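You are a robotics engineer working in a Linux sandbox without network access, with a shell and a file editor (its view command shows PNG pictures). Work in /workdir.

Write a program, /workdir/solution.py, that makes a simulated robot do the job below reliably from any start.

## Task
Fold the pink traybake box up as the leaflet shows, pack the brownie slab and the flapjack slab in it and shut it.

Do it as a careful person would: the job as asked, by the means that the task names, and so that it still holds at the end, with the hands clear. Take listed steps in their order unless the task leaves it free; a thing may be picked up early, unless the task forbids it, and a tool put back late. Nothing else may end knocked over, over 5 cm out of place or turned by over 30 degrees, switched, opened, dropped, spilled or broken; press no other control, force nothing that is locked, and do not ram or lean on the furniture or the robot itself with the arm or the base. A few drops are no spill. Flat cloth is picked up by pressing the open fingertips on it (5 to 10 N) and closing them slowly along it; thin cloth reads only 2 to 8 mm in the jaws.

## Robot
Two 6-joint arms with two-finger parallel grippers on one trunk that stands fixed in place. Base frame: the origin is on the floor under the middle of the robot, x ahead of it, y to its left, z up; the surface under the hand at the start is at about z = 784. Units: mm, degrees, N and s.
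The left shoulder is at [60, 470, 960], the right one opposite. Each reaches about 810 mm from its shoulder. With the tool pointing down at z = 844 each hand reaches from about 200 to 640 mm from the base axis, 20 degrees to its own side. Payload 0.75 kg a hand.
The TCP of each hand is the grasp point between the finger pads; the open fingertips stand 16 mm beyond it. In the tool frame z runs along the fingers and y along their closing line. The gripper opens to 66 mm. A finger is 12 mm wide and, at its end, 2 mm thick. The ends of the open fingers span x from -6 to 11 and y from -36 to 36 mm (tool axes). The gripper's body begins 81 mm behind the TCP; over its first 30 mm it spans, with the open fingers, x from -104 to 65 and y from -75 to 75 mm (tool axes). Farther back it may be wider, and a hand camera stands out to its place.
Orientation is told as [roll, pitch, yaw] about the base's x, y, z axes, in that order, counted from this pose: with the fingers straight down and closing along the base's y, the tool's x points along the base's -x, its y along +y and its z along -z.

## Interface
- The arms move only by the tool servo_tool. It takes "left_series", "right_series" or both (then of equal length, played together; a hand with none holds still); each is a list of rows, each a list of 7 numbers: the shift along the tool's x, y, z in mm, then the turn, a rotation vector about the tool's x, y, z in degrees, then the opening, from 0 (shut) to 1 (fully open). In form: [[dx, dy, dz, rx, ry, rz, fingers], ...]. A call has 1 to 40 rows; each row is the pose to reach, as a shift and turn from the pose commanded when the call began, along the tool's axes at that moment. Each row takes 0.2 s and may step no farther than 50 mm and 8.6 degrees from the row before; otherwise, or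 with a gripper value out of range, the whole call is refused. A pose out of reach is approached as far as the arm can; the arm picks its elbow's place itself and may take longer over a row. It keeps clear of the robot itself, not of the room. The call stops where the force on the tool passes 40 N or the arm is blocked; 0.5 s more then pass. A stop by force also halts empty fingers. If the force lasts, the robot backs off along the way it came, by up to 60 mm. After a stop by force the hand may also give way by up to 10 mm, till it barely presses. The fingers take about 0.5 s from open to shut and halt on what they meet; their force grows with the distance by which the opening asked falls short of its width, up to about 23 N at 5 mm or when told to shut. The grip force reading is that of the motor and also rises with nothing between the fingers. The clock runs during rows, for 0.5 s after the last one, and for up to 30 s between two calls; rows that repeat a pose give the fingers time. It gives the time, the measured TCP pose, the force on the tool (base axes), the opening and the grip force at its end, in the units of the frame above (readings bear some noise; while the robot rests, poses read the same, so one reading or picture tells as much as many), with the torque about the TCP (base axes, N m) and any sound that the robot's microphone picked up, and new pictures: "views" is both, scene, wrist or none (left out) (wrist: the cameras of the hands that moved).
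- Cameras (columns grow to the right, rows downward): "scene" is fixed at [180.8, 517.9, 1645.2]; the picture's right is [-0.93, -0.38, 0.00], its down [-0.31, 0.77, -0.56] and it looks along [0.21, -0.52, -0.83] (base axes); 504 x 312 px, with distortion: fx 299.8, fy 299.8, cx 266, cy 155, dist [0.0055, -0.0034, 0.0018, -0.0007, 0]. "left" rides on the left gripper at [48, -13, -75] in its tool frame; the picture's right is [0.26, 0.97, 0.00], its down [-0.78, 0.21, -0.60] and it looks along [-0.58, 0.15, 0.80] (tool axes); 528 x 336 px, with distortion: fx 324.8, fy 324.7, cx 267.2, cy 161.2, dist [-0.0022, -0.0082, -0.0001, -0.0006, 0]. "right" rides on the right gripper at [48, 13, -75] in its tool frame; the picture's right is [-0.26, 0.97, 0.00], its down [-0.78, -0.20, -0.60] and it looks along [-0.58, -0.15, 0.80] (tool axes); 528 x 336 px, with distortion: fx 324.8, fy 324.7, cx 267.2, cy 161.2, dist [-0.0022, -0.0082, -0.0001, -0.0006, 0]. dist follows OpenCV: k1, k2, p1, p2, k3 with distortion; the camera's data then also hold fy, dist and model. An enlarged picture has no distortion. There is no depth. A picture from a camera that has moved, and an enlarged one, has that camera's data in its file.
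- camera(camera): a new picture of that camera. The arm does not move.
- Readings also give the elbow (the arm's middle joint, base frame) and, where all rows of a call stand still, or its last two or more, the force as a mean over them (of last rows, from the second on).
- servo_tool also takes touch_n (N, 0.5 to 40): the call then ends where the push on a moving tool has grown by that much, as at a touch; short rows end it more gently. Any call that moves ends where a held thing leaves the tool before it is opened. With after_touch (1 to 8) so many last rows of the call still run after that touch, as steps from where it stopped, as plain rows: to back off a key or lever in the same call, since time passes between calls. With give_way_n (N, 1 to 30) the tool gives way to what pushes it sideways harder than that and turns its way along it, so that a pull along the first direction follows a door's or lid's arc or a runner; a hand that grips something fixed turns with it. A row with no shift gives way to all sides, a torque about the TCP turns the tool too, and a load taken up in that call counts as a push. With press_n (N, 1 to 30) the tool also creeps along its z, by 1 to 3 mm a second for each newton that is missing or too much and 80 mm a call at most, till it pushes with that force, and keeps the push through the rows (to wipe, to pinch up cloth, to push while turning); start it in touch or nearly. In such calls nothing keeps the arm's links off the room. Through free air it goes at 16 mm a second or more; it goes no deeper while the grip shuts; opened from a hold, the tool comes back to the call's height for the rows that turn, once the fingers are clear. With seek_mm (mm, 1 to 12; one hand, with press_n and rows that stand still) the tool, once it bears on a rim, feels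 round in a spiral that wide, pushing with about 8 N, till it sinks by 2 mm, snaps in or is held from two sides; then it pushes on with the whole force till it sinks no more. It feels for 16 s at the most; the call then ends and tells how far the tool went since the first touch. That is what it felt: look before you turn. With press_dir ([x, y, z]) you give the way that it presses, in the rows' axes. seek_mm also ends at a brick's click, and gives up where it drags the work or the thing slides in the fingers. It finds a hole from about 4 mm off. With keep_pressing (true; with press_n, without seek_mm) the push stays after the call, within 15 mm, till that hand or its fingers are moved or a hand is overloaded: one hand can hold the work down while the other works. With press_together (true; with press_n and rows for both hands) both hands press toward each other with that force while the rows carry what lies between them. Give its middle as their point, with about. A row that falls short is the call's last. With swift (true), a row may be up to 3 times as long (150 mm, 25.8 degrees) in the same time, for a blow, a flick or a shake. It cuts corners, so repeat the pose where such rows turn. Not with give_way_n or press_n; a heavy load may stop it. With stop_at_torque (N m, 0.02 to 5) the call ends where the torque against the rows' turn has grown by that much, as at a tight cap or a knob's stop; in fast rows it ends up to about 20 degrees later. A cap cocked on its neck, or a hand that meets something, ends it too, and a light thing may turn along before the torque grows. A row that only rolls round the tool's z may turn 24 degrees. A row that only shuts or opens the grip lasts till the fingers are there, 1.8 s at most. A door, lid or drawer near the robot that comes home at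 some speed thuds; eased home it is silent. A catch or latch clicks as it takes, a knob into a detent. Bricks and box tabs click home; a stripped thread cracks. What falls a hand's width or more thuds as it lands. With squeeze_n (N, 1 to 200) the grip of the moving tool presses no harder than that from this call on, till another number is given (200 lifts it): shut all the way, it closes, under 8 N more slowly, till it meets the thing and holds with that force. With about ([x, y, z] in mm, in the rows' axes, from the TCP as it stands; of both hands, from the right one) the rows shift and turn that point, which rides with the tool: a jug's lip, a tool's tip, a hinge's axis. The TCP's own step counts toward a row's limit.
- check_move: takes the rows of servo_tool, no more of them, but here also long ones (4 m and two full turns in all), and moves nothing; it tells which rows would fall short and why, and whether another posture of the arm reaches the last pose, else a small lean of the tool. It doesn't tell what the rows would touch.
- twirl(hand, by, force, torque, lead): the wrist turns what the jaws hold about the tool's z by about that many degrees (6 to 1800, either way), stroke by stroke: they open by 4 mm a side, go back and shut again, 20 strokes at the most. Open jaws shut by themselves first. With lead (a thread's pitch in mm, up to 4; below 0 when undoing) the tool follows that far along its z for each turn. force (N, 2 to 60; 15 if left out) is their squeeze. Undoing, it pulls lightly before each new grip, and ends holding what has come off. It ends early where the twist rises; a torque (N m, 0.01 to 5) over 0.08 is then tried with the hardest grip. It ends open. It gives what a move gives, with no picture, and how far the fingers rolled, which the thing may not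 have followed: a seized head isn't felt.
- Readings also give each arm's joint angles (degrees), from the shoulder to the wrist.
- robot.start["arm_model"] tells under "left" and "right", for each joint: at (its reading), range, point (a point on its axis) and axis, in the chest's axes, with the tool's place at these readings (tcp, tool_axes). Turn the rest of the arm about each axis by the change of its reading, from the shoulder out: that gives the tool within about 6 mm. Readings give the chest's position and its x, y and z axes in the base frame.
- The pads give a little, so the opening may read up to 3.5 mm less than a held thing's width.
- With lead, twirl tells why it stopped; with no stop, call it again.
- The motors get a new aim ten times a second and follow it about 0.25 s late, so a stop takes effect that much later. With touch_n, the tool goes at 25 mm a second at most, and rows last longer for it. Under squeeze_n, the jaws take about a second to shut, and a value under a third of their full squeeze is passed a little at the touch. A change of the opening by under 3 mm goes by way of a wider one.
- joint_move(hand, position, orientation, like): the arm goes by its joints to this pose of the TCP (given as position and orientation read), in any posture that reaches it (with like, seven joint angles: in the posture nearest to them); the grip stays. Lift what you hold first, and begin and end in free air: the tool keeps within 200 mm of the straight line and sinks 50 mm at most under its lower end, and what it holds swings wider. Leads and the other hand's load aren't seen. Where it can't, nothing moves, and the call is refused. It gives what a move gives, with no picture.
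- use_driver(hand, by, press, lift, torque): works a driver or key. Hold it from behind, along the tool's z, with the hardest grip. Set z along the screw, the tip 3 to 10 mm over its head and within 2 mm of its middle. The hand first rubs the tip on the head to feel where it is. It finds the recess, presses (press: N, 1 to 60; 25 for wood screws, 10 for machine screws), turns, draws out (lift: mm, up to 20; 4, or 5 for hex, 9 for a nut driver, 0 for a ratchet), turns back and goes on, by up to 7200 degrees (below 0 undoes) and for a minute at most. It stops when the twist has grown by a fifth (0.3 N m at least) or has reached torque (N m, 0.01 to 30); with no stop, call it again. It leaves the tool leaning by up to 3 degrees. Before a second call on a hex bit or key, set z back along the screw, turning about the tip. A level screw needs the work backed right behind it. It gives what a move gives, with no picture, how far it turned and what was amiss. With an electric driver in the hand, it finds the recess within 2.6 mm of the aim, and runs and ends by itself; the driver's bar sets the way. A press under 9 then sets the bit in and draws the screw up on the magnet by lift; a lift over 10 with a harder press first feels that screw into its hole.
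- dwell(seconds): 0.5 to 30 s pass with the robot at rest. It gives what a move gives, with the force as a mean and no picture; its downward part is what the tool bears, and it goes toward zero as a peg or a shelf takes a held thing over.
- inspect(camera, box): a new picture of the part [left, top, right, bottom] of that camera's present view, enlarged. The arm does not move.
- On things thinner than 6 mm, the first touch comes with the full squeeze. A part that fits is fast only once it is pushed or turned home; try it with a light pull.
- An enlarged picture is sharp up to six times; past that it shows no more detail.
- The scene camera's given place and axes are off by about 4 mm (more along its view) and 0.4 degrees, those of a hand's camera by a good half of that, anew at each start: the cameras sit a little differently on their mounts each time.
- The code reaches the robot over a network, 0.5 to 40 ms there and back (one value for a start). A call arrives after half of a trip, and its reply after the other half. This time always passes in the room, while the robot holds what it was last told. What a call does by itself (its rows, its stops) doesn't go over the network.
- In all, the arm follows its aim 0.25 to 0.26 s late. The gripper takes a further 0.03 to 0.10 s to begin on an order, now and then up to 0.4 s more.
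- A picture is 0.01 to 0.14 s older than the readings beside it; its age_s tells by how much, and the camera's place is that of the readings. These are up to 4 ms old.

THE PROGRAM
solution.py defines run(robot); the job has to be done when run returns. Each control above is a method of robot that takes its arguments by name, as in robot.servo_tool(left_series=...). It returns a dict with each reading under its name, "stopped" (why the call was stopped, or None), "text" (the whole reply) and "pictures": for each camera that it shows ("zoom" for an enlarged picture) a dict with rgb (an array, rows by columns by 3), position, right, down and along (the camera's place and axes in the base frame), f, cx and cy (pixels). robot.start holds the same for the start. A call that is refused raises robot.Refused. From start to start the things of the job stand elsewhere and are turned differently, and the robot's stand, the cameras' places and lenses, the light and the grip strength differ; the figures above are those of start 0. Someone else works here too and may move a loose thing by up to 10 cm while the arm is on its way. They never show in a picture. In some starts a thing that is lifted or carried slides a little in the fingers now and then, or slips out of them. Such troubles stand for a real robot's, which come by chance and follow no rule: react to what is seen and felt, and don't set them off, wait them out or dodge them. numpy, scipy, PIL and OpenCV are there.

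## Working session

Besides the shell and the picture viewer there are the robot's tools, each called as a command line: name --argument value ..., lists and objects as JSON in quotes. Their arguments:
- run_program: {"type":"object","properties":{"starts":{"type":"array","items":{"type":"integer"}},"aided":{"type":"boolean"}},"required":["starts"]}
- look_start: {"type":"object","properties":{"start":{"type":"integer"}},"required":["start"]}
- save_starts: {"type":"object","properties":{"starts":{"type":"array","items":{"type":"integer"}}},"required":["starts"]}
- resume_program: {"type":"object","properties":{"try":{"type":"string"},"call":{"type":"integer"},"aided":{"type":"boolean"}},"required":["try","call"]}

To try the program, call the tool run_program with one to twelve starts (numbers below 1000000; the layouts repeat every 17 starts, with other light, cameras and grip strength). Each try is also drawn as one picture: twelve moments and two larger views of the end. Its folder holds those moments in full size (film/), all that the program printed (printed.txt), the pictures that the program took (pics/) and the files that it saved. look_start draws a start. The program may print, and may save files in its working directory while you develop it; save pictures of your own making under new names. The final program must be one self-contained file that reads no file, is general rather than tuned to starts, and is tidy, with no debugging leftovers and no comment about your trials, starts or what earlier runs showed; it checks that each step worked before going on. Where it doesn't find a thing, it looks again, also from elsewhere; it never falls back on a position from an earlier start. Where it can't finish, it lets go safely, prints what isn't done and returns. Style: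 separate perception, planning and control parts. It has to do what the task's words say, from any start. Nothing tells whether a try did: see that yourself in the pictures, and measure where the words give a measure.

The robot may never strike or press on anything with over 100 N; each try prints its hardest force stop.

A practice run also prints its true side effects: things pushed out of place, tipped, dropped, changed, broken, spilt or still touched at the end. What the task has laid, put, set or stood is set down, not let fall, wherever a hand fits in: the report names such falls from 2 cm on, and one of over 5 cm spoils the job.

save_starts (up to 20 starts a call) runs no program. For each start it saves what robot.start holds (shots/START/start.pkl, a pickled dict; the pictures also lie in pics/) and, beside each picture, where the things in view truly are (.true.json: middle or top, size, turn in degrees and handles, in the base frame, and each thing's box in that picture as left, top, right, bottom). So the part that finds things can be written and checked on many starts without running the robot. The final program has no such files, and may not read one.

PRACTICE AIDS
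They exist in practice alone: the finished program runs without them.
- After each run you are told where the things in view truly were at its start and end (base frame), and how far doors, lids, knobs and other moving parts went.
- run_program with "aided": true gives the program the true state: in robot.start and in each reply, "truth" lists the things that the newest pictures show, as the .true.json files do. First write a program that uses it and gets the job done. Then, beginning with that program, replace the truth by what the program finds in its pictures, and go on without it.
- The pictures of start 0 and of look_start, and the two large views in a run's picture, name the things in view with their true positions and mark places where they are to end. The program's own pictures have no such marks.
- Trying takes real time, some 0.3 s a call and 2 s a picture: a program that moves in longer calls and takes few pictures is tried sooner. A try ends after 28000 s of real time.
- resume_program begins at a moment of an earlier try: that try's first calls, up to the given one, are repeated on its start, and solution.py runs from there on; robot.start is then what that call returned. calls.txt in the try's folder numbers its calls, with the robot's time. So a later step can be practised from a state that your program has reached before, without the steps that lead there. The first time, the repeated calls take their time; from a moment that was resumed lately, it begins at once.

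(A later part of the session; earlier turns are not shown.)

```bash
cd /workdir && cat src/e_job.py | head -420
```

```text
class Worker:
    """Looks at the box, and moves the hands about it in its frame."""

    HOLD = 18.0  # force with which a hand holds the box down

    def __init__(self, robot):
        self.rig = Rig(robot)
        self.eyes = Eyes(self.rig)
        self.frame, self.angles = Frame.on_table(0, 0, 0), dict.fromkeys(CREASES, 0.0)
        self.found = False

    def ensure(self, goal, done, act, enough=None, tries=3):
        """Acts till a goal is reached. After the last try, `enough` tells whether the job can go on all the same."""
        for attempt in range(tries):
            if done():
                return
            try:
                act(attempt)
            except Trouble as trouble:
                print(f"Trouble while trying to {goal}: {trouble}")
                self.back_off()
                if self.found:
                    self.hover("left", OVERVIEW)
                    self.look(*[name for name in CREASES if name in goal or abs(self.angles[name]) > 5])
        if not (enough or done)():
            raise Failure(f"couldn't {goal}")

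    # ---- looking ----

    def look(self, *changed):
        """Finds where the box is now, and how far the creases that have been worked on are folded."""
        box = Box(self.frame, self.angles)
        result = follow(box, self.eyes.all_showing(box), changed)
        if not result:
            self.back_off()
            self.hover("left", OVERVIEW)
            result = follow(box, self.eyes.all_showing(box), CREASES)
        if not result:
            raise Failure("lost sight of the box")
        self.frame, self.angles = result.box

    def look_around(self, find):
        """What `find` makes of the scene camera's picture or, failing that, of pictures taken from elsewhere."""
        table = table_grid(100.0)[1:-1, 1:-1].reshape(-1, 3)
        found = find(self.eyes.scene(table))
        for x, y in ((300, -170), (440, -170), (440, -30), (300, -30), (300, -300), (300, 110)):
            if found:
                break
            self.make_way("right", self.frame.into((x, y, 0))[1])
            self.hover("right", Pose(vec(x, y, TABLE_Z + 230), facing(180, 14)).placed(self.frame.inverse()))
            found = find(self.eyes.hand("right")) or find(self.eyes.scene(table))
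        return found

    # ---- moving ----

    def pose(self, hand):
        return self.rig.arms[hand].pose.placed(self.frame.inverse())

    def move(self, hand, *path, **options):
        self.rig.move(**{hand: [pose.placed(self.frame) for pose in path]}, **options)

    def move_both(self, left, right, **options):
        self.rig.move(*[[pose.placed(self.frame) for pose in path] for path in (left, right)], **options)

    def let_go(self, hand):
        width, pose = self.rig.arms[hand].width, self.pose(hand)
        if width > pose.gap + 3:
            self.move(hand, *[pose.pressing(0).opened(max(width + 6, 28))] * 2, squeeze_n=200)

    def rise(self, hand, y_to=None):
        """Takes a hand straight up, high enough to pass over the box."""
        self.let_go(hand)
        pose = self.pose(hand).pressing(0)
        clear = above(pose, clear_height(self.angles, pose.p[1], pose.p[1] if y_to is None else y_to))
        if clear.p[2] > pose.p[2] + 3:
            clear = within_reach(hand, clear.placed(self.frame)).placed(self.frame.inverse())
            self.move(hand, pose, pose.toward(clear, 0.1), clear)

    def hover(self, hand, pose):
        """Takes a hand over the box to a pose, or to right above it if it is low."""
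        self.rise(hand, pose.p[1])
        clear = above(pose, clear_height(self.angles, self.pose(hand).p[1], pose.p[1]))
        self.rig.swing(**{hand: pose.at_height(max(pose.p[2], clear.p[2])).placed(self.frame)})

    def approach(self, hand, pose):
        """Hovers over a pose, and makes sure that the box is still where it was."""
        self.hover(hand, pose)
        before = self.frame
        self.look()
        if off_place(self.frame, before) > 1.5:
            raise Trouble("the box has been moved")

    def make_way(self, hand, y):
        """Takes the other hand aside if it is near where this one is to go."""
        if (self.pose(OTHER[hand]).p[1] - y) * MIRROR[hand] < 150:
            self.hover(OTHER[hand], vantage(y + 170 * MIRROR[hand]))

    def park(self, *hands):
        for hand in hands:
            if np.linalg.norm(self.rig.arms[hand].pose.p - parked(hand).p) > 30:
                self.hover(hand, parked(hand).placed(self.frame.inverse()))

    def back_off(self):
        """Lets go, draws both hands back along their fingers and parks them."""
        self.rig.carrying = False
        for hand, step in product(HANDS, (self.let_go, self.draw_back, self.park)):
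            try:
                step(hand)
            except Trouble as trouble:
                print(f"Trouble while taking the {hand} hand away: {trouble}")

    def draw_back(self, hand):
        pose = self.rig.arms[hand].pose.pressing(0).shifted(z=4)
        if pose.p[2] < TABLE_Z + 200:
            self.rig.move(**{hand: [pose, within_reach(hand, pose.shifted(*(-50 * pose.R[:, 2])))]}, squeeze_n=200)

    def holds(self, hand, pose):
        now = self.pose(hand)
        return now.force[2] < -3 and np.linalg.norm(now.p - pose.p) < 15

    def hold(self, hand, pose, force=HOLD):
        """Holds the box down with shut fingertips."""
        if not self.holds(hand, pose):
            self.make_way(hand, pose.p[1])
            self.approach(hand, pose.opened(OPEN))
            shut = self.pose(hand).opened(0)
            self.move(hand, shut, shut, shut, pose.shifted(z=14), pose.shifted(z=5), pose, pose.pressing(force))

    def grip_wall(self):
        """The right hand holds the box by its locked front wall."""
        if not self.holds("right", WALL_GRIP):
            self.make_way("right", WALL_GRIP.p[1] + 40)
            self.approach("right", WALL_GRIP.opened(30))
            self.move("right", WALL_GRIP.opened(30).at_height(70), WALL_GRIP.opened(30))
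            self.move("right", WALL_GRIP, WALL_GRIP, WALL_GRIP.pressing(5))
            if not 5 < self.rig.arms["right"].width < 14:
                raise Trouble("the front wall isn't in the jaws")

    def stroke(self, hand, stroke, seconds):
        """Folds a panel, holds it so for the crease to set, and lets it come back."""
        self.hover(hand, stroke.entry[0])
        if len(stroke.entry) > 1:
            self.move(hand, stroke.entry[0].shifted(z=22), stroke.entry[0].shifted(z=10))
            self.rig.settle(hand)
            self.move(hand, *stroke.entry, *stroke.path[:2], step=4)
            self.move(hand, *stroke.path[2:], step=15)
        else:
            self.move(hand, *stroke.entry, *stroke.path, step=15)
        self.rig.wait(seconds)
        self.move(hand, *stroke.back)


class Job(Worker):
    """The steps of the job, each with its check."""

    DRAG = 12.0  # force with which fingertips bear on the box to drag it
    GENTLE = 3.5  # squeeze that holds a slab without denting it

    def __init__(self, robot):
        super().__init__(robot)
        self.views, self.blanks, self.slabs = [], [], {}
        self.place, self.locked = None, False

    # ---- finding the blank, and calibrating on it ----

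    def survey(self):
        for hand in HANDS:
            self.rig.jump(hand, parked(hand))
        self.ensure("calibrate the arms", lambda: self.agreeing_views() >= 5, self.study_blank)
        picture = self.eyes.scene(table_grid(100.0)[1:-1, 1:6].reshape(-1, 3))
        self.slabs = {name: slab for name in SLABS if (slab := find_slab(picture, name))}

    def square_up(self):
        self.bring_to(work_place((185, 215), 201, self.slabs.values()))
        self.ensure("calibrate the arms", lambda: self.agreeing_views() >= 11, self.study_blank)

    def agreeing_views(self):
        return min(sum(view.hand == hand for view in self.views) for hand in HANDS)

    def find_blank(self):
        blank = self.look_around(lambda picture: find_blank([picture]))
        if not blank:
            raise Failure("couldn't find the flat box")
        self.frame, self.found = blank.frame, True
        return Box(self.frame, dict.fromkeys(CREASES, 0.0))

    def study_blank(self, _):
        """Both hands view the blank from several sides. That calibrates the arms, and then the scene camera."""
        self.park(*HANDS)
        blank, views = self.find_blank(), list(self.views)
        for hand, arm in self.rig.arms.items():
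            self.park(OTHER[hand])
            for pose in viewpoints(arm.model, blank.frame, 8, [arm.joints] + [view.joints for view in views if view.hand == hand]):
                self.rig.swing(**{hand: pose})
                views.append(View(hand, arm.joints, self.eyes.hand(hand, (10, 3)), len(self.blanks)))
        self.park(*HANDS)
        if off_place(self.find_blank().frame, blank.frame) > 0.4:
            raise Trouble("the box has been moved")
        models = {hand: arm.model for hand, arm in self.rig.arms.items()}
        models, self.blanks, self.views = calibrate(views, self.blanks + [blank], models)
        for hand, arm in self.rig.arms.items():
            arm.model = models[hand]
            arm.restart(arm.pose.gap)
        self.frame = self.blanks[-1].frame
        picture = self.eyes.scene(self.frame.out(box_corners({})))
        picture.frame, picture.doubt = self.eyes.given_scene_frame, (6, 0.4)
        if locate_camera(picture, self.blanks[-1], 36) is not None:
            self.eyes.cameras["scene"].frame = picture.frame

    # ---- moving the box to where both hands reach it ----

    def bring_to(self, place, slack=1.0):
        self.place = place
        self.ensure("bring the box within reach", lambda: off_place(self.frame, place) < slack, self.drag,
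                    enough=lambda: off_place(self.frame, place) < 3, tries=3)

    def keep_in_place(self):
        self.bring_to(self.place, 2.2)

    def drag(self, _):
        if self.locked and ease("right", WALL_GRIP.placed(self.frame)) > 3:
            self.grip_wall()
            paths = {"right": [self.pose("right").placed(frame) for frame in glide(self.frame, self.place, 6)]}
        else:
            spots = {"left": (0, 170), "right": (0, -120)}
            if self.angles["front wall"] > 15 or drag_path("right", spots["right"], [self.frame])[0].R[2, 2] > -cos(56):
                spots = {"left": (0, 170 if self.locked else 20)}
                self.park("right")
            for hand, spot in spots.items():
                self.hold(hand, drag_path(hand, spot, [self.frame])[0].placed(self.frame.inverse()), self.DRAG)
            frames = glide(self.frame, self.place, 6)
            paths = {hand: [pose.pressing(self.DRAG) for pose in drag_path(hand, self.pose(hand).p[:2], frames)] for hand in spots}
        for hand, path in paths.items():
            pull = TABLE_FRICTION * -path[0].force[2] * units(path[-1].p - path[0].p)
            paths[hand] = [pose._replace(force=pose.force + pull) for pose in path] + path[-1:]
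        self.rig.move(**paths, step=12, spin=3)
        self.frame = self.place
        self.look()

    # ---- folding ----

    def pinch(self, name):
        """Starts the crease of a flat panel, so that its edge stays off the table."""
        plan, roll = Pinch(name), 27
        down = plan.pose()
        self.keep_in_place()
        self.park("right")
        self.approach("left", down)
        self.move("left", down.shifted(z=18), down.shifted(z=10))
        self.rig.settle("left")
        self.move("left", down.shifted(z=3), down, down.pressing(27), step=5)
        self.move("left", down.pressing(27).opened(35), squeeze_n=10)
        gap = self.rig.arms["left"].width
        self.move("left", *[plan.pose(angle, gap).pressing(26).opened(35) for angle in np.linspace(0, roll, 10)])
        self.rig.wait(3)
        self.rig.release("left", 6)
        loose = self.pose("left").pressing(0)
        self.move("left", loose, loose.shifted(z=4), loose.shifted(z=16), down.shifted(z=70))
        self.angles[name] = rest_angle(roll)
        self.look(name)

    def start_crease(self, name):
        self.ensure(f"lift the {name} off the table", lambda: slope(name, self.angles) > 4.5,
                    lambda _: self.pinch(name), enough=lambda: True)

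    def fold(self, name, plan, hold, to, seconds, good):
        """Folds a panel so far beyond its place that it springs back to there."""
        def act(attempt):
            if name in EDGES:
                self.start_crease(name)
            self.keep_in_place()
            self.hold("right", hold)
            self.stroke("left", plan(name, self.angles, to + 4 * attempt), seconds + 4 * attempt)
            self.angles[name] = rest_angle(to - 6)
            self.check_crease(name)

        self.ensure(f"fold the {name}", lambda: self.angles[name] > good, act, enough=lambda: self.angles[name] > good - 12)

    def check_crease(self, name):
        if name in EDGES:
            ears = [ear for ear in CREASES if PANELS[ear].parent == name]
            self.angles.update(dict.fromkeys(ears, -17.0))  # overfolding a side bends its ears back
            self.rise("left")
            self.look(name, *ears)
        else:
            self.hover("left", vantage(0.7 * PANELS[name].hinge[1] + 20))
            self.look(PANELS[name].parent, name)

    def start_creases(self):
        for name in ("near side", "far side", "inner wall"):
            self.start_crease(name)

    def fold_sides(self):
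        for side in SIDES:
            self.fold(f"{side} side", side_fold, HOLD_BASE, 151, 12, good=86)

    def fold_ears(self):
        for side in ("far", "near"):
            self.fold(f"{side} back ear", ear_fold, HOLD_BASE, 162, 9, good=83)
        for side in SIDES:
            self.fold(f"{side} front ear", ear_fold, HOLD_FRONT_WALL[side], 160, 8, good=76)

    def right_sides(self):
        names = ("far side", "near side")

        def act(_):
            self.keep_in_place()
            self.hold("right", HOLD_FRONT_WALL["far"])
            for name in names:
                self.stroke("left", side_nudge(name), 0.5)
                self.angles[name] = 89.0
            self.hover("left", vantage(0))
            self.look(*names)

        self.angles.update({name: min(self.angles[name], 85) for name in names})
        self.ensure("set the sides upright", lambda: min(map(self.angles.get, names)) > 86, act,
                    enough=lambda: min(map(self.angles.get, names)) > 78, tries=2)

    def raise_front(self):
        def act(_):
            self.start_crease("inner wall")
            self.keep_in_place()
            self.hold("left", HOLD_TRAY)
            self.stroke("right", front_raise(self.angles), 8)
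            self.angles.update(zip(FRONT, (50, 1, 12)))
            self.look(*FRONT)

        self.ensure("raise the front wall", lambda: self.angles["front wall"] > 35, act)

    def lock_front(self):
        self.bring_to(work_place((70, 115), 104, self.slabs.values()))
        self.ensure("lock the inner wall's tabs", lambda: self.locked, self.roll_front, tries=4)

    def roll_front(self, attempt):
        self.keep_in_place()
        self.hold("left", HOLD_BACK_WALL)
        start, *path = front_roll(self.angles)
        self.hover("right", start.shifted(y=-25))
        self.move("right", start.shifted(y=-20), start)
        self.rig.settle("right")
        self.move("right", *path, step=10)
        self.angles.update(dict.fromkeys(FRONT, 90.0))
        self.rig.clicks = 0
        self.move("right", wall_squeeze(2, 22).shifted(y=4), wall_squeeze(6, 12))
        for _ in range(3):
            # Rocking takes the tabs over the base to their slots; sliding down then draws them in.
            self.move("right", wall_squeeze(14), wall_squeeze(14), wall_squeeze(-2), squeeze_n=200)
            self.move("right", wall_squeeze(0), squeeze_n=12)
            self.move("right", wall_squeeze(0).pressing(19))
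            if self.rig.clicks >= 2:
                break
            self.move("right", *[wall_squeeze(0, 16)] * 2)
        self.move("right", *[self.pose("right").pressing(0).opened(30)] * 2, squeeze_n=200)
        self.rise("right")
        self.look(*FRONT)
        self.locked = self.angles["front wall"] > 80 and slope("inner wall", self.angles) > 235

    # ---- packing ----

    def pack(self):
        for name in SLABS:
            self.ensure(f"pack the {name}", lambda: self.packed(name), lambda _: self.pack_slab(name), tries=6)

    def packed(self, name):
        return name in self.slabs and in_berth(name, self.frame.inverse().times(self.slabs[name]))

    def sight_slab(self, name, expected):
        """Where the right hand's camera shows a lying slab; it should be near where it is expected."""
        picture = self.eyes.hand("right")
        slab = fit_slab(picture, name, expected, 0.5) or find_slab(picture, name)
        if not slab:
            raise Trouble(f"the {name} isn't where it was")
        in_tray = np.abs(self.frame.into(slab.p)[:2]).max() < 70
        return Frame(vec(*slab.p[:2], TABLE_Z + CARD * in_tray), about_z(expected.yaw + wrap(slab.yaw - expected.yaw, 180)))

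    def pack_slab(self, name):
        self.slabs.pop(name, None)
        self.keep_in_place()
        self.make_way("right", 50)
        slab = self.look_around(lambda picture: find_slab(picture, name))
        if not slab:
            raise Trouble(f"the {name} isn't to be seen")
        for _ in range(3):
            carry = slab_carry(slab, self.frame.times(BERTH[name]))
            to_box = carry.margin > 4
            if not to_box:
                carry = slab_carry(slab, Frame(slab.p - 70 * EX, slab.R), (-48, -36, -24, 24, 36, 48), (0, -5, 5, -10, 10))
            self.hover("right", carry.grip.opened(OPEN).placed(carry.frames[0]).placed(self.frame.inverse()))
            slab = self.sight_slab(name, carry.frames[0])
            if off_place(slab, carry.frames[0]) < 1.5:
                grip = self.pick_up(name, slab, carry.grip)
                self.set_down(name, grip, None if to_box else carry.frames[-1])
                return

    def pick_up(self, name, slab, grip):
        """Takes a slab in the right hand; gives the hand's pose in the slab's frame."""
        wide = grip.opened(OPEN if slab.p[2] == TABLE_Z else SLAB[0] + 8)
        self.rig.move(right=[wide.shifted(z=z).placed(slab) for z in (40, 26)])
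        self.rig.settle("right")
        seen = self.sight_slab(name, slab)
        if off_place(seen, slab) > 1.5:
            raise Trouble(f"the {name} has been moved")
        self.rig.move(right=[wide.shifted(z=z).placed(seen) for z in (22, 0)], step=12)
        grip = grip.opened(SLAB[0] - 6)
        self.rig.move(right=[grip.placed(seen)] * 3, squeeze_n=self.GENTLE)
        if abs(self.rig.arms["right"].width - SLAB[0]) > 4:
            raise Trouble(f"the {name} isn't in the jaws")
        self.rig.carrying = True
        return grip

    def set_down(self, name, grip, place):
        """Carries the held slab, no higher than need be, to a place on the table or, with none given, to its berth."""
        start = Frame(*self.rig.arms["right"].pose[:2]).times(Frame(*grip[:2]).inverse())
        self.look()
        place = place or self.frame.times(BERTH[name])
        frames = slab_way(start, place, self.frame)
        self.rig.move(right=[grip.placed(frame) for frame in frames])
        self.rig.settle("right")
```

```bash
cd /workdir && sed -n 420,560p src/e_job.py; cat src/d_control.py
```

```text
        self.rig.settle("right")
        held = self.rig.arms["right"].tips.times(Frame(*grip[:2]).inverse())
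        seen = fit_slab(self.eyes.hand("right"), name, held, 0.3)
        if seen:
            grip = grip.shifted(y=-held.into(seen.p)[1])
        elif self.rig.arms["right"].width < SLAB[0] - 4:
            raise Trouble(f"the {name} has slipped out")
        self.rig.move(right=[grip.shifted(z=z).placed(place) for z in (frames[-1].p[2] - place.p[2], 24)], step=15)
        self.rig.settle("right")
        self.rig.move(right=[grip.pressing(1).placed(place)], step=8)
        self.rig.carrying = False
        self.rig.move(right=[grip.opened(SLAB[0] + 5).placed(place)] * 2, squeeze_n=200)
        self.rise("right")
        self.slabs[name] = self.sight_slab(name, place)
        self.look()

    # ---- shutting ----

    def fold_lid_panels(self):
        self.bring_to(Frame.on_table(405, -35, 0))
        for name in ("near wing", "far wing", "flap"):
            self.start_crease(name)
        for side in SIDES:
            self.fold(f"{side} wing", wing_fold, HOLD_LID, 160, 10, good=87)
        self.fold("flap", flap_fold, HOLD_LID, 110, 8, good=52)

    def raise_back(self):
        ears = [f"{side} back ear" for side in SIDES]

        def act(attempt):
            self.keep_in_place()
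            self.grip_wall()
            if self.angles["back wall"] < 15:
                self.hover("left", vantage(110))
                self.look(*ears)
                for name in ears:
                    if self.angles[name] < 83 or attempt:
                        self.stroke("left", ear_nudge(name), 0.5)
            if slope("lid", self.angles) < 4:
                self.lift_lid()
            self.stroke("left", back_raise(self.angles), 10)
            self.angles.update(zip(BACK, (42, 9)))
            self.look(*BACK)

        self.ensure("raise the back wall and lid", lambda: self.angles["back wall"] > 33, act)

    def lift_lid(self):
        """Lifts the lid by its flap, so that its edge stays off the table."""
        path = flap_lift(self.angles)
        start = path[0].opened(40)
        self.hover("left", start.shifted(*(-40 * start.R[:, 2])))
        self.move("left", start.shifted(*(-40 * start.R[:, 2])), start, step=15)
        self.move("left", path[0], path[0])
        self.move("left", *path, step=15)
        self.rig.wait(3)
        self.move("left", *[path[-1].opened(OPEN)] * 3)
        self.angles["lid"] = 8.0
        self.look(*BACK)

    def is_shut(self):
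        return slope("lid", self.angles) > 173 and self.angles["back wall"] > 80 and self.angles["flap"] > 60

    def shut(self):
        def act(_):
            self.keep_in_place()
            self.lower_lid()
            self.tuck_flap()
            self.press_lid()

        self.ensure("shut the lid", self.is_shut, act)

    def lower_lid(self):
        brace = front_brace()
        self.rise("right")
        self.rig.swing(right=brace.shifted(y=-25, z=35).placed(self.frame))
        self.move("right", brace.shifted(y=-8))
        start = {"back wall": self.angles["back wall"] - 4, "lid": self.angles["lid"]}
        stages = blend(start, {"back wall": 90, "lid": max(20, start["lid"])}, {"lid": 60}, step=8)
        path = [lid_hold(stage["lid"], stage["back wall"]) for stage in stages]
        self.hover("left", path[0].shifted(y=150, z=100))
        self.move("left", path[0].shifted(y=130, z=100), path[0].shifted(y=60, z=25), path[0])
        self.rig.settle(*HANDS)
        self.move_both(path, [front_brace(max(0, -pose.force[1] - 1)) for pose in path], step=8)
        self.move("right", brace.shifted(y=-12))
        self.angles.update(stages[-1])
        self.look("lid", "flap")

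    def tuck_flap(self):
        lid, flap = slope("lid", self.angles) - 90, self.angles["flap"]
        start = flap_tuck(lid, flap - 22, 0)
        self.move("right", front_brace().shifted(y=-35), start.shifted(y=-40), start)
        self.rig.settle("right")
        steps = np.linspace(0, 1, 7)
        self.move_both([lid_hold(60, brace=3.5 * t) for t in steps],
                       [flap_tuck(lid + t * (62 - lid), flap + t * (110 - flap), 4.5 * t) for t in steps], step=5)
        self.move_both([lid_hold(a, brace=3.5) for a in (65, 70, 75)], [flap_tuck(a, 110, 4.5) for a in (65, 70, 75)], step=5)
        self.move_both([lid_hold(76)] * 2, [flap_tuck(75, 100, 0), flap_tuck(75, 100, 0).shifted(y=-25, z=12)], step=8)

    def press_lid(self):
        self.move("left", *[lid_hold(a) for a in (80, 85, 90)], lid_hold(90).pressing(11), step=5)
        self.rig.wait(12)
        self.move("left", lid_hold(90).pressing(0), lid_hold(90).pressing(0).shifted(y=6, z=15), step=4)
        self.angles.update(dict.fromkeys(BACK, 90.0))
        self.hover("left", vantage(120))
        self.hover("right", vantage(-110))
        self.rig.wait(5)
        self.look(*BACK)


def run(robot):
    job = Job(robot)
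    stages = [
        ("the box isn't folded up", (job.survey, job.square_up, job.start_creases, job.fold_sides, job.fold_ears,
                                     job.right_sides, job.raise_front, job.lock_front)),
        ("the slabs aren't both packed", (job.pack,)),
        ("the lid isn't shut", (job.fold_lid_panels, job.raise_back, job.shut)),
    ]
    try:
        while stages:
            for step in stages[0][1]:
                step()
            del stages[0]
        print("The box is folded, packed and shut.")
    except (Failure, Trouble) as failure:
        print(f"Not done ({failure}): {', '.join(undone for undone, _ in stages)}.")
    finally:
        job.back_off()


# =============================================================================
# Control
# =============================================================================

class Trouble(Exception):
    """A try at a step didn't work."""


class Failure(Exception):
    """A step didn't work in any of its tries."""


def tool_frame(reading, hand):
    roll, pitch, yaw = reading[f"{hand}_orientation"]
    return Frame(vec(*reading[f"{hand}_position"]), about_z(yaw) @ about_y(pitch) @ turn(roll * EX) @ DOWN)


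def roll_pitch_yaw(R):
    M = R @ DOWN
    return bearing(vec(M[2, 2], np.hypot(M[0, 0], M[1, 0]), M[0, 0]), vec(M[2, 1], -M[2, 0], M[1, 0])).tolist()


class Arm:
    """Turns wanted poses into commands that allow for the soft joints' sag, friction and give."""

    FRICTION = vec(0.11, 0.0, 0.42, 0.19, 0.2, 0.24)  # degrees by which a moving joint trails
    LOADED_FRICTION = vec(0, 0.78, 0, 0, 0, 0)  # and more of that for each degree of sag
    GIVE = vec(0.75, 0.216, 0.252, 0.73, 1.0, 5.0)  # degrees per N m
    SAG = np.array([[0, 0, 0, 0], [1, 0.45, 0.15, 0], [0, 0.5, 0.05, 0], [0, 0, 0.48, -0.07], [0, 0, 0.35, -0.04],
                    [0, 0, 0, -0.15]])

    def __init__(self, hand, reading):
        self.hand, self.model = hand, ArmModel(hand)
        self.read(reading)
        self.restart(self.width)

    def read(self, reading):
        joints = np.delete(reading[f"{self.hand}_joint angles"], 2)
        from_tool = joints_for(self.hand, tool_frame(reading, self.hand))
        self.joints = (joints + from_tool) / 2 if np.abs(joints - from_tool).max() < 0.5 else joints
        self.width = reading[f"{self.hand}_grip_width"]

    def restart(self, gap, commanded=None):
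        """Carries on from where the arm is. After a stop the commanded frame isn't known exactly."""
        self.exact = commanded is not None
        self.commanded = commanded or chain(self.hand, self.joints - self.sag(chain(self.hand, self.joints))).tool
        self.aim, self.trim, self.way = self.joints, np.zeros(6), np.zeros(6)
        self.pose = Pose(*self.tips, min(gap, OPEN))

    def sag(self, links):
        return np.sum(gravity_levers(links) * self.SAG, 1)

    @property
    def tips(self):
        return self.model.tips(self.joints)

    def command(self, pose, moving=True):
        """The tool frame to ask for next, so that the hand gets to a pose."""
        aim = self.model.readings_for(pose)
        links = chain(self.hand, aim)
        torque = np.cross(links.axes, (pose.p - links.points) / 1000) @ pose.force
        sag, give = self.sag(links), self.GIVE * torque
        aim = aim + give
        self.way = np.clip(self.way + (aim - self.aim) / 0.05, -1, 1) * moving
        self.aim, self.pose = aim, pose
        return chain(self.hand, aim - sag + (self.FRICTION + self.LOADED_FRICTION * np.abs(sag - give)) * self.way + self.trim).tool


class Rig:
    """Moves both arms along paths of true poses in the base frame."""

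    MAX_ROWS, MAX_SHIFT, MAX_TURN = 40, 48.0, 8.3

    def __init__(self, robot):
        self.robot, self.reply, self.carrying, self.clicks = robot, robot.start, False, 0
        self.arms = {hand: Arm(hand, robot.start) for hand in HANDS}

    def call(self, control, **arguments):
        try:
            self.reply = getattr(self.robot, control)(**arguments)
        except self.robot.Refused as refusal:
            self._break_off(str(refusal))
        self.clicks += str(self.reply.get("heard", "")).count("click")
        for arm in self.arms.values():
            arm.read(self.reply)

    def _break_off(self, reason):
        for arm in self.arms.values():
            arm.restart(arm.pose.gap if self.carrying else arm.width)
        raise Trouble(reason)

    def move(self, left=None, right=None, step=30.0, spin=6.5, **options):
        """Runs the hands through their poses together, by `step` mm and `spin` degrees a row at most."""
        paths = {hand: [self.arms[hand].pose] + path for hand, path in zip(HANDS, (left, right)) if path}
        poses = {hand: [] for hand in paths}
        for i in range(1, max(map(len, paths.values()))):
            legs = {hand: (path[min(i, len(path)) - 1], path[min(i, len(path) - 1)]) for hand, path in paths.items()}
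            count = int(np.ceil(max(max(np.linalg.norm(b.p - a.p) / step, np.linalg.norm(turn_of(a.R.T @ b.R)) / spin,
                                        np.linalg.norm(b.force - a.force) / 7, abs(b.gap - a.gap) / 34, 1)
                                    for a, b in legs.values())))
            for hand, (a, b) in legs.items():
                poses[hand] += [a.toward(b, k / count) for k in range(1, count + 1)]
        for hand, path in poses.items():
            if not all(reachable(self.arms[hand].model, pose) for pose in path):
                raise Trouble(f"the {hand} hand can't reach that far")
        commands = {}
        for hand, path in poses.items():
            arm = self.arms[hand]
            commands[hand] = [Pose(*arm.command(pose), pose.gap) for pose in path + path[-1:]]
            commands[hand].append(Pose(*arm.command(path[-1], moving=False), path[-1].gap))
        self._send(commands, options)

    def _within_limits(self, commands):
        """Splits the steps that are longer than a row may be."""
        out = {hand: [Pose(*self.arms[hand].commanded, path[0].gap)] for hand, path in commands.items()}
        for row in zip(*commands.values()):
            legs = [(path[-1], goal) for path, goal in zip(out.values(), row)]
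            count = int(np.ceil(max(max(np.linalg.norm(b.p - a.p) / self.MAX_SHIFT,
                                        np.linalg.norm(turn_of(a.R.T @ b.R)) / self.MAX_TURN, 1) for a, b in legs)))
            for path, (a, b) in zip(out.values(), legs):
                path += [a.toward(b, k / count) for k in range(1, count + 1)]
        return {hand: path[1:] for hand, path in out.items()}

    def _send(self, commands, options):
        while any(commands.values()):
            commands, series = self._within_limits(commands), {}
            for hand, path in commands.items():
                start = self.arms[hand].commanded
                series[hand] = np.array([[*start.into(pose.p), *turn_of(start.R.T @ pose.R),
                                          np.clip(pose.gap / OPEN, 0, 1)] for pose in path[:self.MAX_ROWS]])
            small_turn = np.all([np.linalg.norm(rows[:, 3:6], axis=1) < 45 for rows in series.values()], 0)
            count = len(small_turn) if small_turn.all() else int(np.argmin(small_turn))
            self.call("servo_tool", **{f"{hand}_series": rows[:count].tolist() for hand, rows in series.items()}, **options)
            stop = self.reply["stopped"] or ("a pose was out of reach" if "out of reach" in self.reply["text"] else "")
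            if "left the tool" in stop and not self.carrying:
                commands = self._after_stop(commands, int(re.search(r"\d+", stop).group()))
            elif stop:
                self._break_off(stop)
            else:
                for hand, path in commands.items():
                    self.arms[hand].commanded = Frame(*path[count - 1][:2])
                    del path[:count]

    def _after_stop(self, commands, row):
        """What both hands still have to do when a panel, leaving a finger, has stopped a call and slackened them."""
        rest = {hand: path[row:] or path[-1:] for hand, path in commands.items()}
        count = max(map(len, rest.values()))
        for hand, arm in self.arms.items():
            rest.setdefault(hand, [Pose(*arm.commanded, arm.pose.gap)] * count)
            goal = arm.pose, arm.aim
            arm.restart(arm.width)
            arm.pose, arm.aim = goal
        return rest

    def swing(self, **goals):
        """Takes hands through free air to far poses, turning each joint evenly."""
        for hand in goals:
            if not self.arms[hand].exact:
                self.jump(hand, self.arms[hand].pose)
            self.arms[hand].trim = np.zeros(6)
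        goals = {hand: within_reach(hand, goal) for hand, goal in goals.items()}
        ends = {hand: (self.arms[hand].model.readings_for(self.arms[hand].pose),
                       self.arms[hand].model.readings_for(goal)) for hand, goal in goals.items()}
        count = int(max(np.abs((b - a) / (4, 4, 6, 7, 7, 7)).max() for a, b in ends.values())) + 1
        paths = {}
        for hand, (a, b) in ends.items():
            start, goal = self.arms[hand].pose, goals[hand]
            paths[hand] = [within_reach(hand, Pose(start.p + t * (goal.p - start.p), self.arms[hand].model.tips(a + t * (b - a)).R, goal.gap))
                           for t in np.arange(1, count + 1) / count]
        self.move(**paths, step=42, spin=8)

    def jump(self, hand, pose):
        """A joint move through free air, after which the commanded pose is known exactly."""
        arm = self.arms[hand]
        tool = arm.command(pose.opened(arm.pose.gap), moving=False)
        self.call("joint_move", hand=hand, position=tool.p.tolist(), orientation=roll_pitch_yaw(tool.R),
                  like=np.insert(joints_for(hand, tool), 2, 0).tolist())
        arm.restart(arm.pose.gap, tool)

    def settle(self, *hands):
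        """Takes out what the hands, in free air, still miss their poses by."""
        for hand in hands:
            arm = self.arms[hand]
            miss = arm.aim - arm.joints
            arm.trim, arm.aim = arm.trim + miss, arm.joints
        self.move(**{hand: [self.arms[hand].pose] for hand in hands})

    def release(self, hand, by):
        """Opens the jaws, at rest, by so much more than what they hold; only then is their full force allowed again."""
        arm = self.arms[hand]
        arm.pose, self.carrying = arm.pose.opened(min(arm.width + by, OPEN)), False
        for options in ({}, {"squeeze_n": 200}):
            self._send({hand: [Pose(*arm.commanded, arm.pose.gap)]}, options)

    def wait(self, seconds):
        self.call("dwell", seconds=seconds)


class Eyes:
    """Takes pictures, each with its camera's true frame as far as that is known."""

    def __init__(self, rig):
        self.rig = rig
        self.cameras = {name: Camera(data, given_frame(data)) for name, data in rig.robot.start["pictures"].items()}
        self.given_scene_frame = self.cameras["scene"].frame

    def scene(self, points):
        """The scene camera's picture, enlarged as far as it still shows the given points."""
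        camera = self.cameras["scene"]
        pixels = np.clip(camera.project(points), 0, camera.size)
        size = camera.size * np.clip(((np.ptp(pixels, axis=0) + 16) / camera.size).max(), 0.17, 0.98)
        corner = np.clip((pixels.min(0) + pixels.max(0) - size) / 2, 0, camera.size - size)
        reply = self.rig.robot.inspect(camera="scene", box=[int(value) for value in (*corner, *(corner + size))])
        return Picture(reply["pictures"]["zoom"], camera.frame, (1.5, 0.05))

    def hand(self, hand, doubt=(1.2, 0.25)):
        arm = self.rig.arms[hand]
        return Picture(self.rig.robot.camera(camera=hand)["pictures"][hand], arm.model.camera(arm.joints), doubt)

    def all_showing(self, box):
        corners = box.frame.out(box_corners(box.angles))
        pictures = [self.scene(corners)]
        for hand, arm in self.rig.arms.items():
            camera = self.cameras[hand]
            camera.frame = arm.model.camera(arm.joints)
            pixels = camera.project(visible_rims(box, camera).points)
            free = camera.size * (1, 1 if arm.width > 20 else 0.4)
            if np.all((pixels > 0) & (pixels < free), 1).sum() > 25:
                pictures.append(self.hand(hand))
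        return pictures
```

```bash
cd /workdir && cat src/c_planning.py
```

```text
# =============================================================================
# Planning
# =============================================================================

class Pose(namedtuple("Pose", "p R gap force", defaults=(OPEN, np.zeros(3)))):
    """Where the fingertips' midpoint is, the tool's axes, the opening, and the force that the hand is to exert."""

    def placed(self, frame):
        return Pose(frame.out(self.p), frame.R @ self.R, self.gap, frame.R @ self.force)

    def shifted(self, x=0.0, y=0.0, z=0.0):
        return self._replace(p=self.p + (x, y, z))

    def at_height(self, z):
        return self.shifted(z=z - self.p[2])

    def opened(self, gap):
        return self._replace(gap=gap)

    def pressing(self, newtons):
        return self._replace(force=-newtons * EZ)

    def toward(self, other, t):
        return Pose(self.p + t * (other.p - self.p), self.R @ turn(t * turn_of(self.R.T @ other.R)),
                    self.gap + t * (other.gap - self.gap), self.force + t * (other.force - self.force))


def facing(camera, lean_x=0.0, lean_y=0.0):
    """Tool axes with the hand's camera at this bearing and the wrist leaning toward +x and +y by these angles."""
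    return turn([-lean_y, lean_x, 0]) @ about_z(camera - 180) @ DOWN


def parked(hand):
    return Pose(vec(340, -430 * MIRROR[hand], TABLE_Z + 220), facing(180))


def within_reach(hand, pose, length=588):
    """A pose in the base frame, leaned toward the shoulder by as much as the arm's length needs."""
    R, axis = pose.R, unit(np.cross(pose.R[:, 2], pose.p - SHOULDER[hand]))
    for lean in range(1, 60):
        if np.linalg.norm(pose.p - (WRIST_TO_TCP + TIP[2]) * R[:, 2] - SHOULDER[hand]) < length:
            break
        R = turn(axis * lean) @ pose.R
    return pose._replace(R=R)


def ease(hand, pose):
    """The least margin, in mm or degrees, that a pose in the base frame leaves to the arm's limits and the stand."""
    tool = Frame(pose.p - pose.R @ TIP, pose.R)
    q = joints_for(hand, tool)
    palm = np.vstack([solid.points for solid in PALM]) @ pose.R.T + pose.p
    return min(595 - np.linalg.norm(tool.out(-WRIST_TO_TCP * EZ) - SHOULDER[hand]), q[4] - 12, 120 - q[4],
               135 - abs(q[3]), 160 - abs(q[5]), palm[:, 2].min() - TABLE_Z - 20,
               np.maximum(palm[:, 0] - STAND_FRONT, palm[:, 2] - STAND_TOP).min() - 10)


def finger_at(point, R, side, gap=OPEN):
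    """The pose with the tip of one finger at a point."""
    return Pose(point - side * gap / 2 * R[:, 1], R, gap)


def resting_on(point, R, gap=0.0):
    """The pose with the fingertips over a point and their lowest corner at its height."""
    corners = np.vstack(hand_corners(gap)[:2]) @ R.T
    return Pose(vec(*point) - corners[:, 2].min() * EZ, R, gap)


def against(name, angles, spot, R, gap, sides, push=0.0):
    """The pose in which the given fingers bear on the outside of a panel, their tips at or behind a spot of it."""
    frame = panel_frames(angles)[name]
    normal = frame.R[:, 2]
    pose = finger_at(frame.out([*spot, 0]), R, np.mean(sides), gap)
    ends = np.vstack([(FINGER.points[:4] + gap / 2 * EY) * (1, side, 1) for side in sides])
    pose = pose.shifted(*(-normal * frame.into(ends @ R.T + pose.p)[:, 2].max()))
    rim = frame.out(lifted(rim_points(PANELS[name].outline, 2.0), 0))
    back = np.arange(0, 40, 0.25)
    local = (rim - pose.p + back[:, None, None] * normal) @ R
    clear = np.min([finger_distance(local, gap, side) for side in sides], (0, 2)) >= 0
    return pose.shifted(*(-normal * back[np.argmax(clear)]))._replace(force=push * normal)


def spot_on(name, along, out):
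    """The point of a flat panel at a place along its crease and a distance out from it."""
    panel = PANELS[name]
    return (panel.hinge + panel.outward * out + np.abs(np.cross(panel.outward, EZ)) * along)[:2]


def above(pose, height):
    """The pose raised or lowered till the hand's lowest corner is at a height."""
    return pose.at_height(height - (np.vstack(hand_corners(pose.gap)) @ pose.R[2]).min())


def clear_height(angles, y_from, y_to):
    """How high a hand has to be to pass over the box, and the slabs, between two places."""
    corners = box_corners(angles)
    near = np.abs(corners[:, 1] - (y_from + y_to) / 2) < abs(y_to - y_from) / 2 + 110
    return corners[near, 2].max(initial=40) + 24


def vantage(y):
    """From here a hand's camera looks across the box."""
    return Pose(vec(-100, y, 150), facing(180, 4))


OVERVIEW = vantage(70).at_height(250)


def viewpoints(model, blank, count, used):
    """Poses, as unlike each other and the used joint angles as may be, from which a hand sees corners of the blank."""
    hand, poses = model.hand, []
    corners = blank.out([(sx * x, y, 0) for sx in (1, -1) for x, y in ((85, -140), (95, 140), (75, 270))])
    for camera, lean_x, lean_y in product(range(0, 360, 45), (-22, 0, 25), (-5, 20, 45)):
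        R = facing(camera, lean_x, -MIRROR[hand] * lean_y)
        for corner, distance in product(corners, (200, 270)):
            pose = Pose(corner - R @ model.mount.out(distance * EZ), R)
            solid = np.vstack(hand_corners(OPEN)) @ R.T + pose.p
            in_free_air = solid[:, 2].min() > TABLE_Z + 75 and solid[:, 0].max() < 540 and pose.p[1] < 450
            off_the_robot = (np.linalg.norm((solid - SHOULDER[hand])[:, :2], axis=1).min() > 160
                             and MIRROR[hand] * (parked(OTHER[hand]).p[1] - pose.p[1]) > 240)
            if in_free_air and off_the_robot and ease(hand, pose) > 12:
                poses.append(pose)
    scale = vec(20, 20, 25, 45, 25, 70)
    joints = np.array([model.readings_for(pose) for pose in poses]).reshape(-1, 6) / scale
    taken, chosen = [q / scale for q in used], []
    for _ in range(min(count, len(poses))):
        chosen.append(np.argmax(np.linalg.norm(joints[:, None] - taken, axis=2).min(1)))
        taken.append(joints[chosen[-1]])
    return [poses[i] for i in sorted(chosen, key=lambda i: joints[i, 5])]


# ---- holding and moving the box ---------------------------------------------

HOLD_BASE = resting_on((0, -50, CARD), facing(-90, -4, -42))
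HOLD_FRONT_WALL = {side: resting_on((-55 * sx, -130, CARD), facing(180, 0, -40)) for side, sx in SIDES.items()}
HOLD_TRAY = resting_on((0, 27, CARD), facing(135, 0, 8))
HOLD_BACK_WALL = resting_on((0, 104, CARD), facing(135, 0, 20))
HOLD_LID = resting_on((0, 147, CARD), facing(180, -8, -23))
WALL_GRIP = Pose(vec(-4, -73, 34), facing(180, -20), 0.0)


def glide(start, goal, count):
    """Level frames that lead from one to another."""
    return [Frame(start.p + t * (goal.p - start.p), about_z(start.yaw + t * wrap(goal.yaw - start.yaw)))
            for t in np.linspace(0, 1, count)]


def drag_path(hand, spot, frames):
    """Poses in the base frame that keep the shut fingertips on a spot of the box as it is dragged."""
    R = facing(135, 0, 8) if hand == "left" else facing(200, -15, -30)
    points = [frame.out((*spot, CARD)) for frame in frames]
    return [resting_on(point, within_reach(hand, Pose(point, R), 575).R) for point in points]


def off_place(frame, goal):
    """How far the box is from where the hands work best; up to 1 is good."""
    return np.abs(np.r_[(frame.p - goal.p)[:2] / (10, 14), wrap(frame.yaw - goal.yaw) / 4]).max()


def work_place(y_range, front, slabs):
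    """The place nearest to the right arm at which the box, reaching `front` mm that way, keeps clear of the slabs."""
    x = 397
    corners = np.vstack([slab.out(SLAB_CORNERS) for slab in slabs] + [np.zeros((0, 3))])
    in_the_way = np.abs(corners[:, 0] - x) < 105
    return Frame.on_table(x, np.clip(corners[in_the_way, 1].max(initial=-1e3) + front + 8, *y_range), 0)


# ---- folding ----------------------------------------------------------------

# Where a panel's free edge is taken: along its crease and out from it, and the bearing of the hand's camera.
EDGES = {"near side": (0, 59.2, 90), "far side": (0, 59.2, 90), "inner wall": (-12, 55.6, 180), "lid": (0, 143.1, 180),
         "near wing": (224, 51.3, 90), "far wing": (224, 51.3, 90), "flap": (0, 49.6, 180)}
Stroke = namedtuple("Stroke", "entry path back")


class Pinch:
    """Lifts a flat panel: one fingertip stands just inside the crease, the other grips the free edge, the hand rolls."""

    START_ROLL = -2.5  # sets the outer fingertip a card's thickness lower than the inner one

    def __init__(self, name):
        along, width, camera = EDGES[name]
        self.outward = PANELS[name].outward
        self.upright = facing(camera)
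        self.inner_side = -np.sign(self.upright[:, 1] @ self.outward)
        self.foot = vec(*spot_on(name, along, (width - OPEN) / 2), CARD)

    def pose(self, roll=START_ROLL, gap=OPEN):
        R = turn(np.cross(self.outward, EZ) * roll) @ self.upright
        return finger_at(self.foot + self.outward * (OPEN - gap) / 2, R, self.inner_side, gap)


def blend(*stages, step=10.0):
    """Sets of crease angles that lead through the given ones in small steps."""
    out = [stages[0]]
    for goal in stages[1:]:
        start = out[-1]
        count = int(np.ceil(max(abs(goal[name] - start[name]) for name in goal) / step))
        out += [{**start, **{name: start[name] + (goal[name] - start[name]) * i / count for name in goal}}
                for i in range(1, count + 1)]
    return out


def scoop(name, angles, stages, leans, push, free_at, aside=0.0):
    """One finger slips under a raised free edge, carries the panel through stages of crease angles and comes back."""
    along, width, camera = EDGES[name]
    outward = PANELS[name].outward
    axes = [facing(camera, *lean) for lean in np.linspace(*leans, len(stages))]
    side = np.sign(axes[0][:, 1] @ outward)
    slopes = [slope(name, stage) for stage in stages]
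    path = [against(name, stage, spot_on(name, along + aside, width - 11), R, OPEN, [side], force)
            for stage, R, force in zip(stages, axes, np.broadcast_to(push, len(stages)))]
    first = np.clip(np.searchsorted(slopes, slope(name, angles) + 4), 1, len(path) - 3)
    edge = panel_frames(angles)[name].out([*spot_on(name, along + aside, width), 0])
    low = vec(edge[0], edge[1], max(2.5, edge[2] - 14))
    return Stroke([finger_at(low + outward * reach, axes[first - 1], side) for reach in (11, -4)], path[first:],
                  path[np.searchsorted(slopes, free_at):][::-1])


def side_fold(name, angles, to):
    sx = PANELS[name].outward[0]
    stages = blend({name: 12}, {name: 132}, {name: to})
    push = np.interp([stage[name] for stage in stages], (132, 145), (4, 12))
    return scoop(name, angles, stages, [(20 * sx, 10 + 4 * sx)] * 2, push, 70, aside=54)


def side_nudge(name):
    """One finger sets a side wall upright that the folding of its ears has tipped outward."""
    path = [against(name, {name: angle}, spot_on(name, 0, 46), facing(90, 0, 10), 50.0, [PANELS[name].outward[0]], push)
            for angle, push in ((66, 0), (84, 1), (94, 2))]
    return Stroke(path[:1], path[1:], path[:1])


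def ear_nudge(name):
    """The shut fingertips set a back ear square again, so that the back wall can rise behind it."""
    wall, sx = PANELS[name].parent, np.sign(PANELS[name].outline[0, 0])
    path = [against(name, {wall: 90, name: angle}, spot_on(name, 104 * sx, 44), facing(180, 0, 32), 0.0, [1, -1], push)
            for angle, push in ((50, 0), (80, 0.5), (99, 1))]
    return Stroke(path[:1], path[1:], path[:1])


def ear_fold(name, angles, to):
    """One finger's inner face turns an ear in. It bears low on the ear, so that the side wall doesn't tip instead."""
    wall = PANELS[name].parent
    sx, sy = np.sign(PANELS[name].outline[0])
    start = min(angles[name], 75)
    stages = blend({wall: angles[wall], name: start - 14}, {name: max(start + 8, 10), wall: 85}, {name: to, wall: 89}, step=12)
    camera = 180 - 90 * sx * sy
    side = np.sign(facing(camera)[0, 1] * sx)
    path = []
    for stage in stages:
        R = facing(camera + sx * sy * np.interp(stage[name], (0, 40, 140), (0, 40, 96)), 6 * sx, 9)
        path.append(against(name, stage, spot_on(name, 99 * sx, 46), R, 56.0, [side], 1.5 * (stage[name] > start)))
    return Stroke(path[:1], path[1:], [pose for pose, stage in zip(path, stages) if stage[name] > 60][::-1])


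def front_raise(angles):
    stages = blend(*(dict(zip(FRONT, stage)) for stage in ((0, 0, 12), (24, 9, 24), (88, 12, 24))), step=8)
    entry, path, back = scoop("inner wall", angles, stages, ((-3, -26), (-14, -50)), 2.0, 85)
    return Stroke(entry, path, back + [back[-1].shifted(y=-35, z=-8)])


def front_roll(angles):
    """One finger turns the inner wall over and down; the other comes down outside the front wall and keeps it upright."""
    def spot(wall, fold):
        frame = panel_frames(dict(zip(FRONT, (wall, fold / 2, fold / 2))))["inner wall"]
        return frame.out([*spot_on("inner wall", -8, 42), 0]), frame.R[:, 2]

    folded = angles["wall top"] + angles["inner wall"]
    path = [finger_at(spot(*stage)[0], facing(180, -10, -36), 1, 50.0 if folded < 40 else OPEN)
            for stage in np.linspace((angles["front wall"], folded), (82, max(folded, 34)), 4)]
    for fold, wall, lean in ((52, 87, 36), (70, 88, 34), (90, 88, 28), (110, 88, 18), (130, 89, 8), (148, 90, -1)):
        tip, inward = spot(wall, np.clip(folded, fold, 148))
        R = facing(180, np.interp(fold, (70, 148), (-10, -20)), -lean)
        path.append(finger_at(tip, R, 1, min((tip[1] + 77.9 + 40 * cos(wall)) / cos(lean), OPEN)).pressing(-3 * inward[2]))
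    return [path[0].shifted(*(-25 * spot(angles["front wall"], folded)[1]))] + path


def wall_squeeze(lean, gap=0.0):
    return Pose(vec(-8, -71, 25), facing(180, -20, -lean), gap)


def wing_fold(name, angles, to):
    sx = PANELS[name].outward[0]
    return scoop(name, angles, blend({name: 10}, {name: to}), ((20 * sx, 4), (32 * sx, 17)), 4.0, 75, aside=10)


def flap_fold(name, angles, to):
    return scoop(name, angles, blend({name: 10}, {name: to}), [(0, 26)] * 2, 4.0, 45)


def flap_lift(angles):
    """The jaws hold the standing flap and lift the lid by it."""
    path = []
    for stage in blend(angles, dict(zip(BACK, (30, 16, 50))), step=6):
        spot = panel_frames(stage)["flap"].out([*spot_on("flap", 0, 24), CARD / 2])
        path.append(Pose(spot, facing(180, 0, 90 - slope("flap", stage)), 0.0))
    return path


def back_raise(angles):
    stages = blend(*(dict(zip(BACK, stage)) for stage in ((0, 8), (18, 24), (88, 26))), step=7)
    entry, path, back = scoop("lid", angles, stages, [(-4, 48)] * 2, 1.3, 62)
    return Stroke([entry[0].shifted(y=36), entry[1].shifted(y=-4)], path, back + [back[-1].shifted(y=80, z=10)])


# ---- packing ----------------------------------------------------------------

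BERTH = {"brownie": Frame(vec(-27.5, 3, CARD), np.eye(3)), "flapjack": Frame(vec(26.5, 3, CARD), np.eye(3))}
Carry = namedtuple("Carry", "margin frames grip")


def slab_carry(slab, place, leans=(18, 24, 30), rolls=(0, -4, 4)):
    """The easiest way to carry a slab level: its margin, the frames that it goes through, and the hand's pose in them."""
    ways = []
    for flip in (0, 180):
        frames = glide(slab.times(Frame(np.zeros(3), about_z(flip))), place, 12)
        for camera, lean, roll in product((90, -90), leans, rolls):
            grip = resting_on((0, 2, 5), facing(camera, roll, -lean), SLAB[0])
            margin = min(ease("right", grip.shifted(z=z).placed(frame)) for frame in frames for z in (10, 60))
            merit = min(margin, 12) - abs(lean) / 30 - abs(roll) / 2 - abs(wrap(place.yaw - frames[0].yaw)) / 180
            ways.append((merit + 2 * (camera * lean > 0), Carry(margin, frames, grip)))
    return max(ways, key=lambda way: way[0])[1]


def slab_way(start, place, box):
    """Frames that lift a slab and take it to above a place: just over the other slab, and over the walls near the box."""
    frames = glide(start, place, 12)
    heights = [80 if np.abs(box.into(frame.p)[:2]).max() < 160 else 28 for frame in frames]
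    return [Frame(vec(*frame.p[:2], TABLE_Z + max(heights[i:i + 2])), frame.R) for i, frame in enumerate(frames)]


def in_berth(name, slab):
    """Whether a slab, given in the box's frame, lies in its half of the tray, clear of where wings and flap come down."""
    corners = slab.out(SLAB_CORNERS) * (np.sign(BERTH[name].p[0]), 1, 1)
    return bool(np.all((corners[:, :2] > (-3, -59)) & (corners[:, :2] < (70, 70))))


# ---- shutting ---------------------------------------------------------------

def lid_hold(lid, back=90.0, brace=0.0):
    """The upper finger bears on the lid; once that is well over, the lower one stands behind the back wall."""
    frame = panel_frames({"back wall": back, "lid": lid})["lid"]
    tip = frame.out([*spot_on("lid", 0, 59), 0])
    lean = min(np.interp(back + lid, (50, 110, 150), (65, 52, 36)), np.degrees(np.arccos(np.clip((79 - tip[1]) / OPEN, 0, 1))))
    return finger_at(tip, facing(180, -4, lean), -1)._replace(
        force=np.interp(back + lid, (55, 110), (0, 3.6)) * frame.R[:, 2] - brace * EY)


def front_brace(push=0.0):
    return Pose(vec(0, -79.5, 50), facing(180, -6, -55), 0.0, push * EY)


def flap_tuck(lid, flap, push):
    """The shut fingertips bear on the flap, pushing toward the lid's crease so that the flap turns and not the lid."""
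    angles = {"back wall": 90, "lid": lid, "flap": flap}
    pose = against("flap", angles, spot_on("flap", 0, 29), front_brace().R, 0.0, [1, -1])
    return pose._replace(force=push * unit(panel_frames(angles)["lid"].out(PANELS["lid"].hinge) - pose.p))
```

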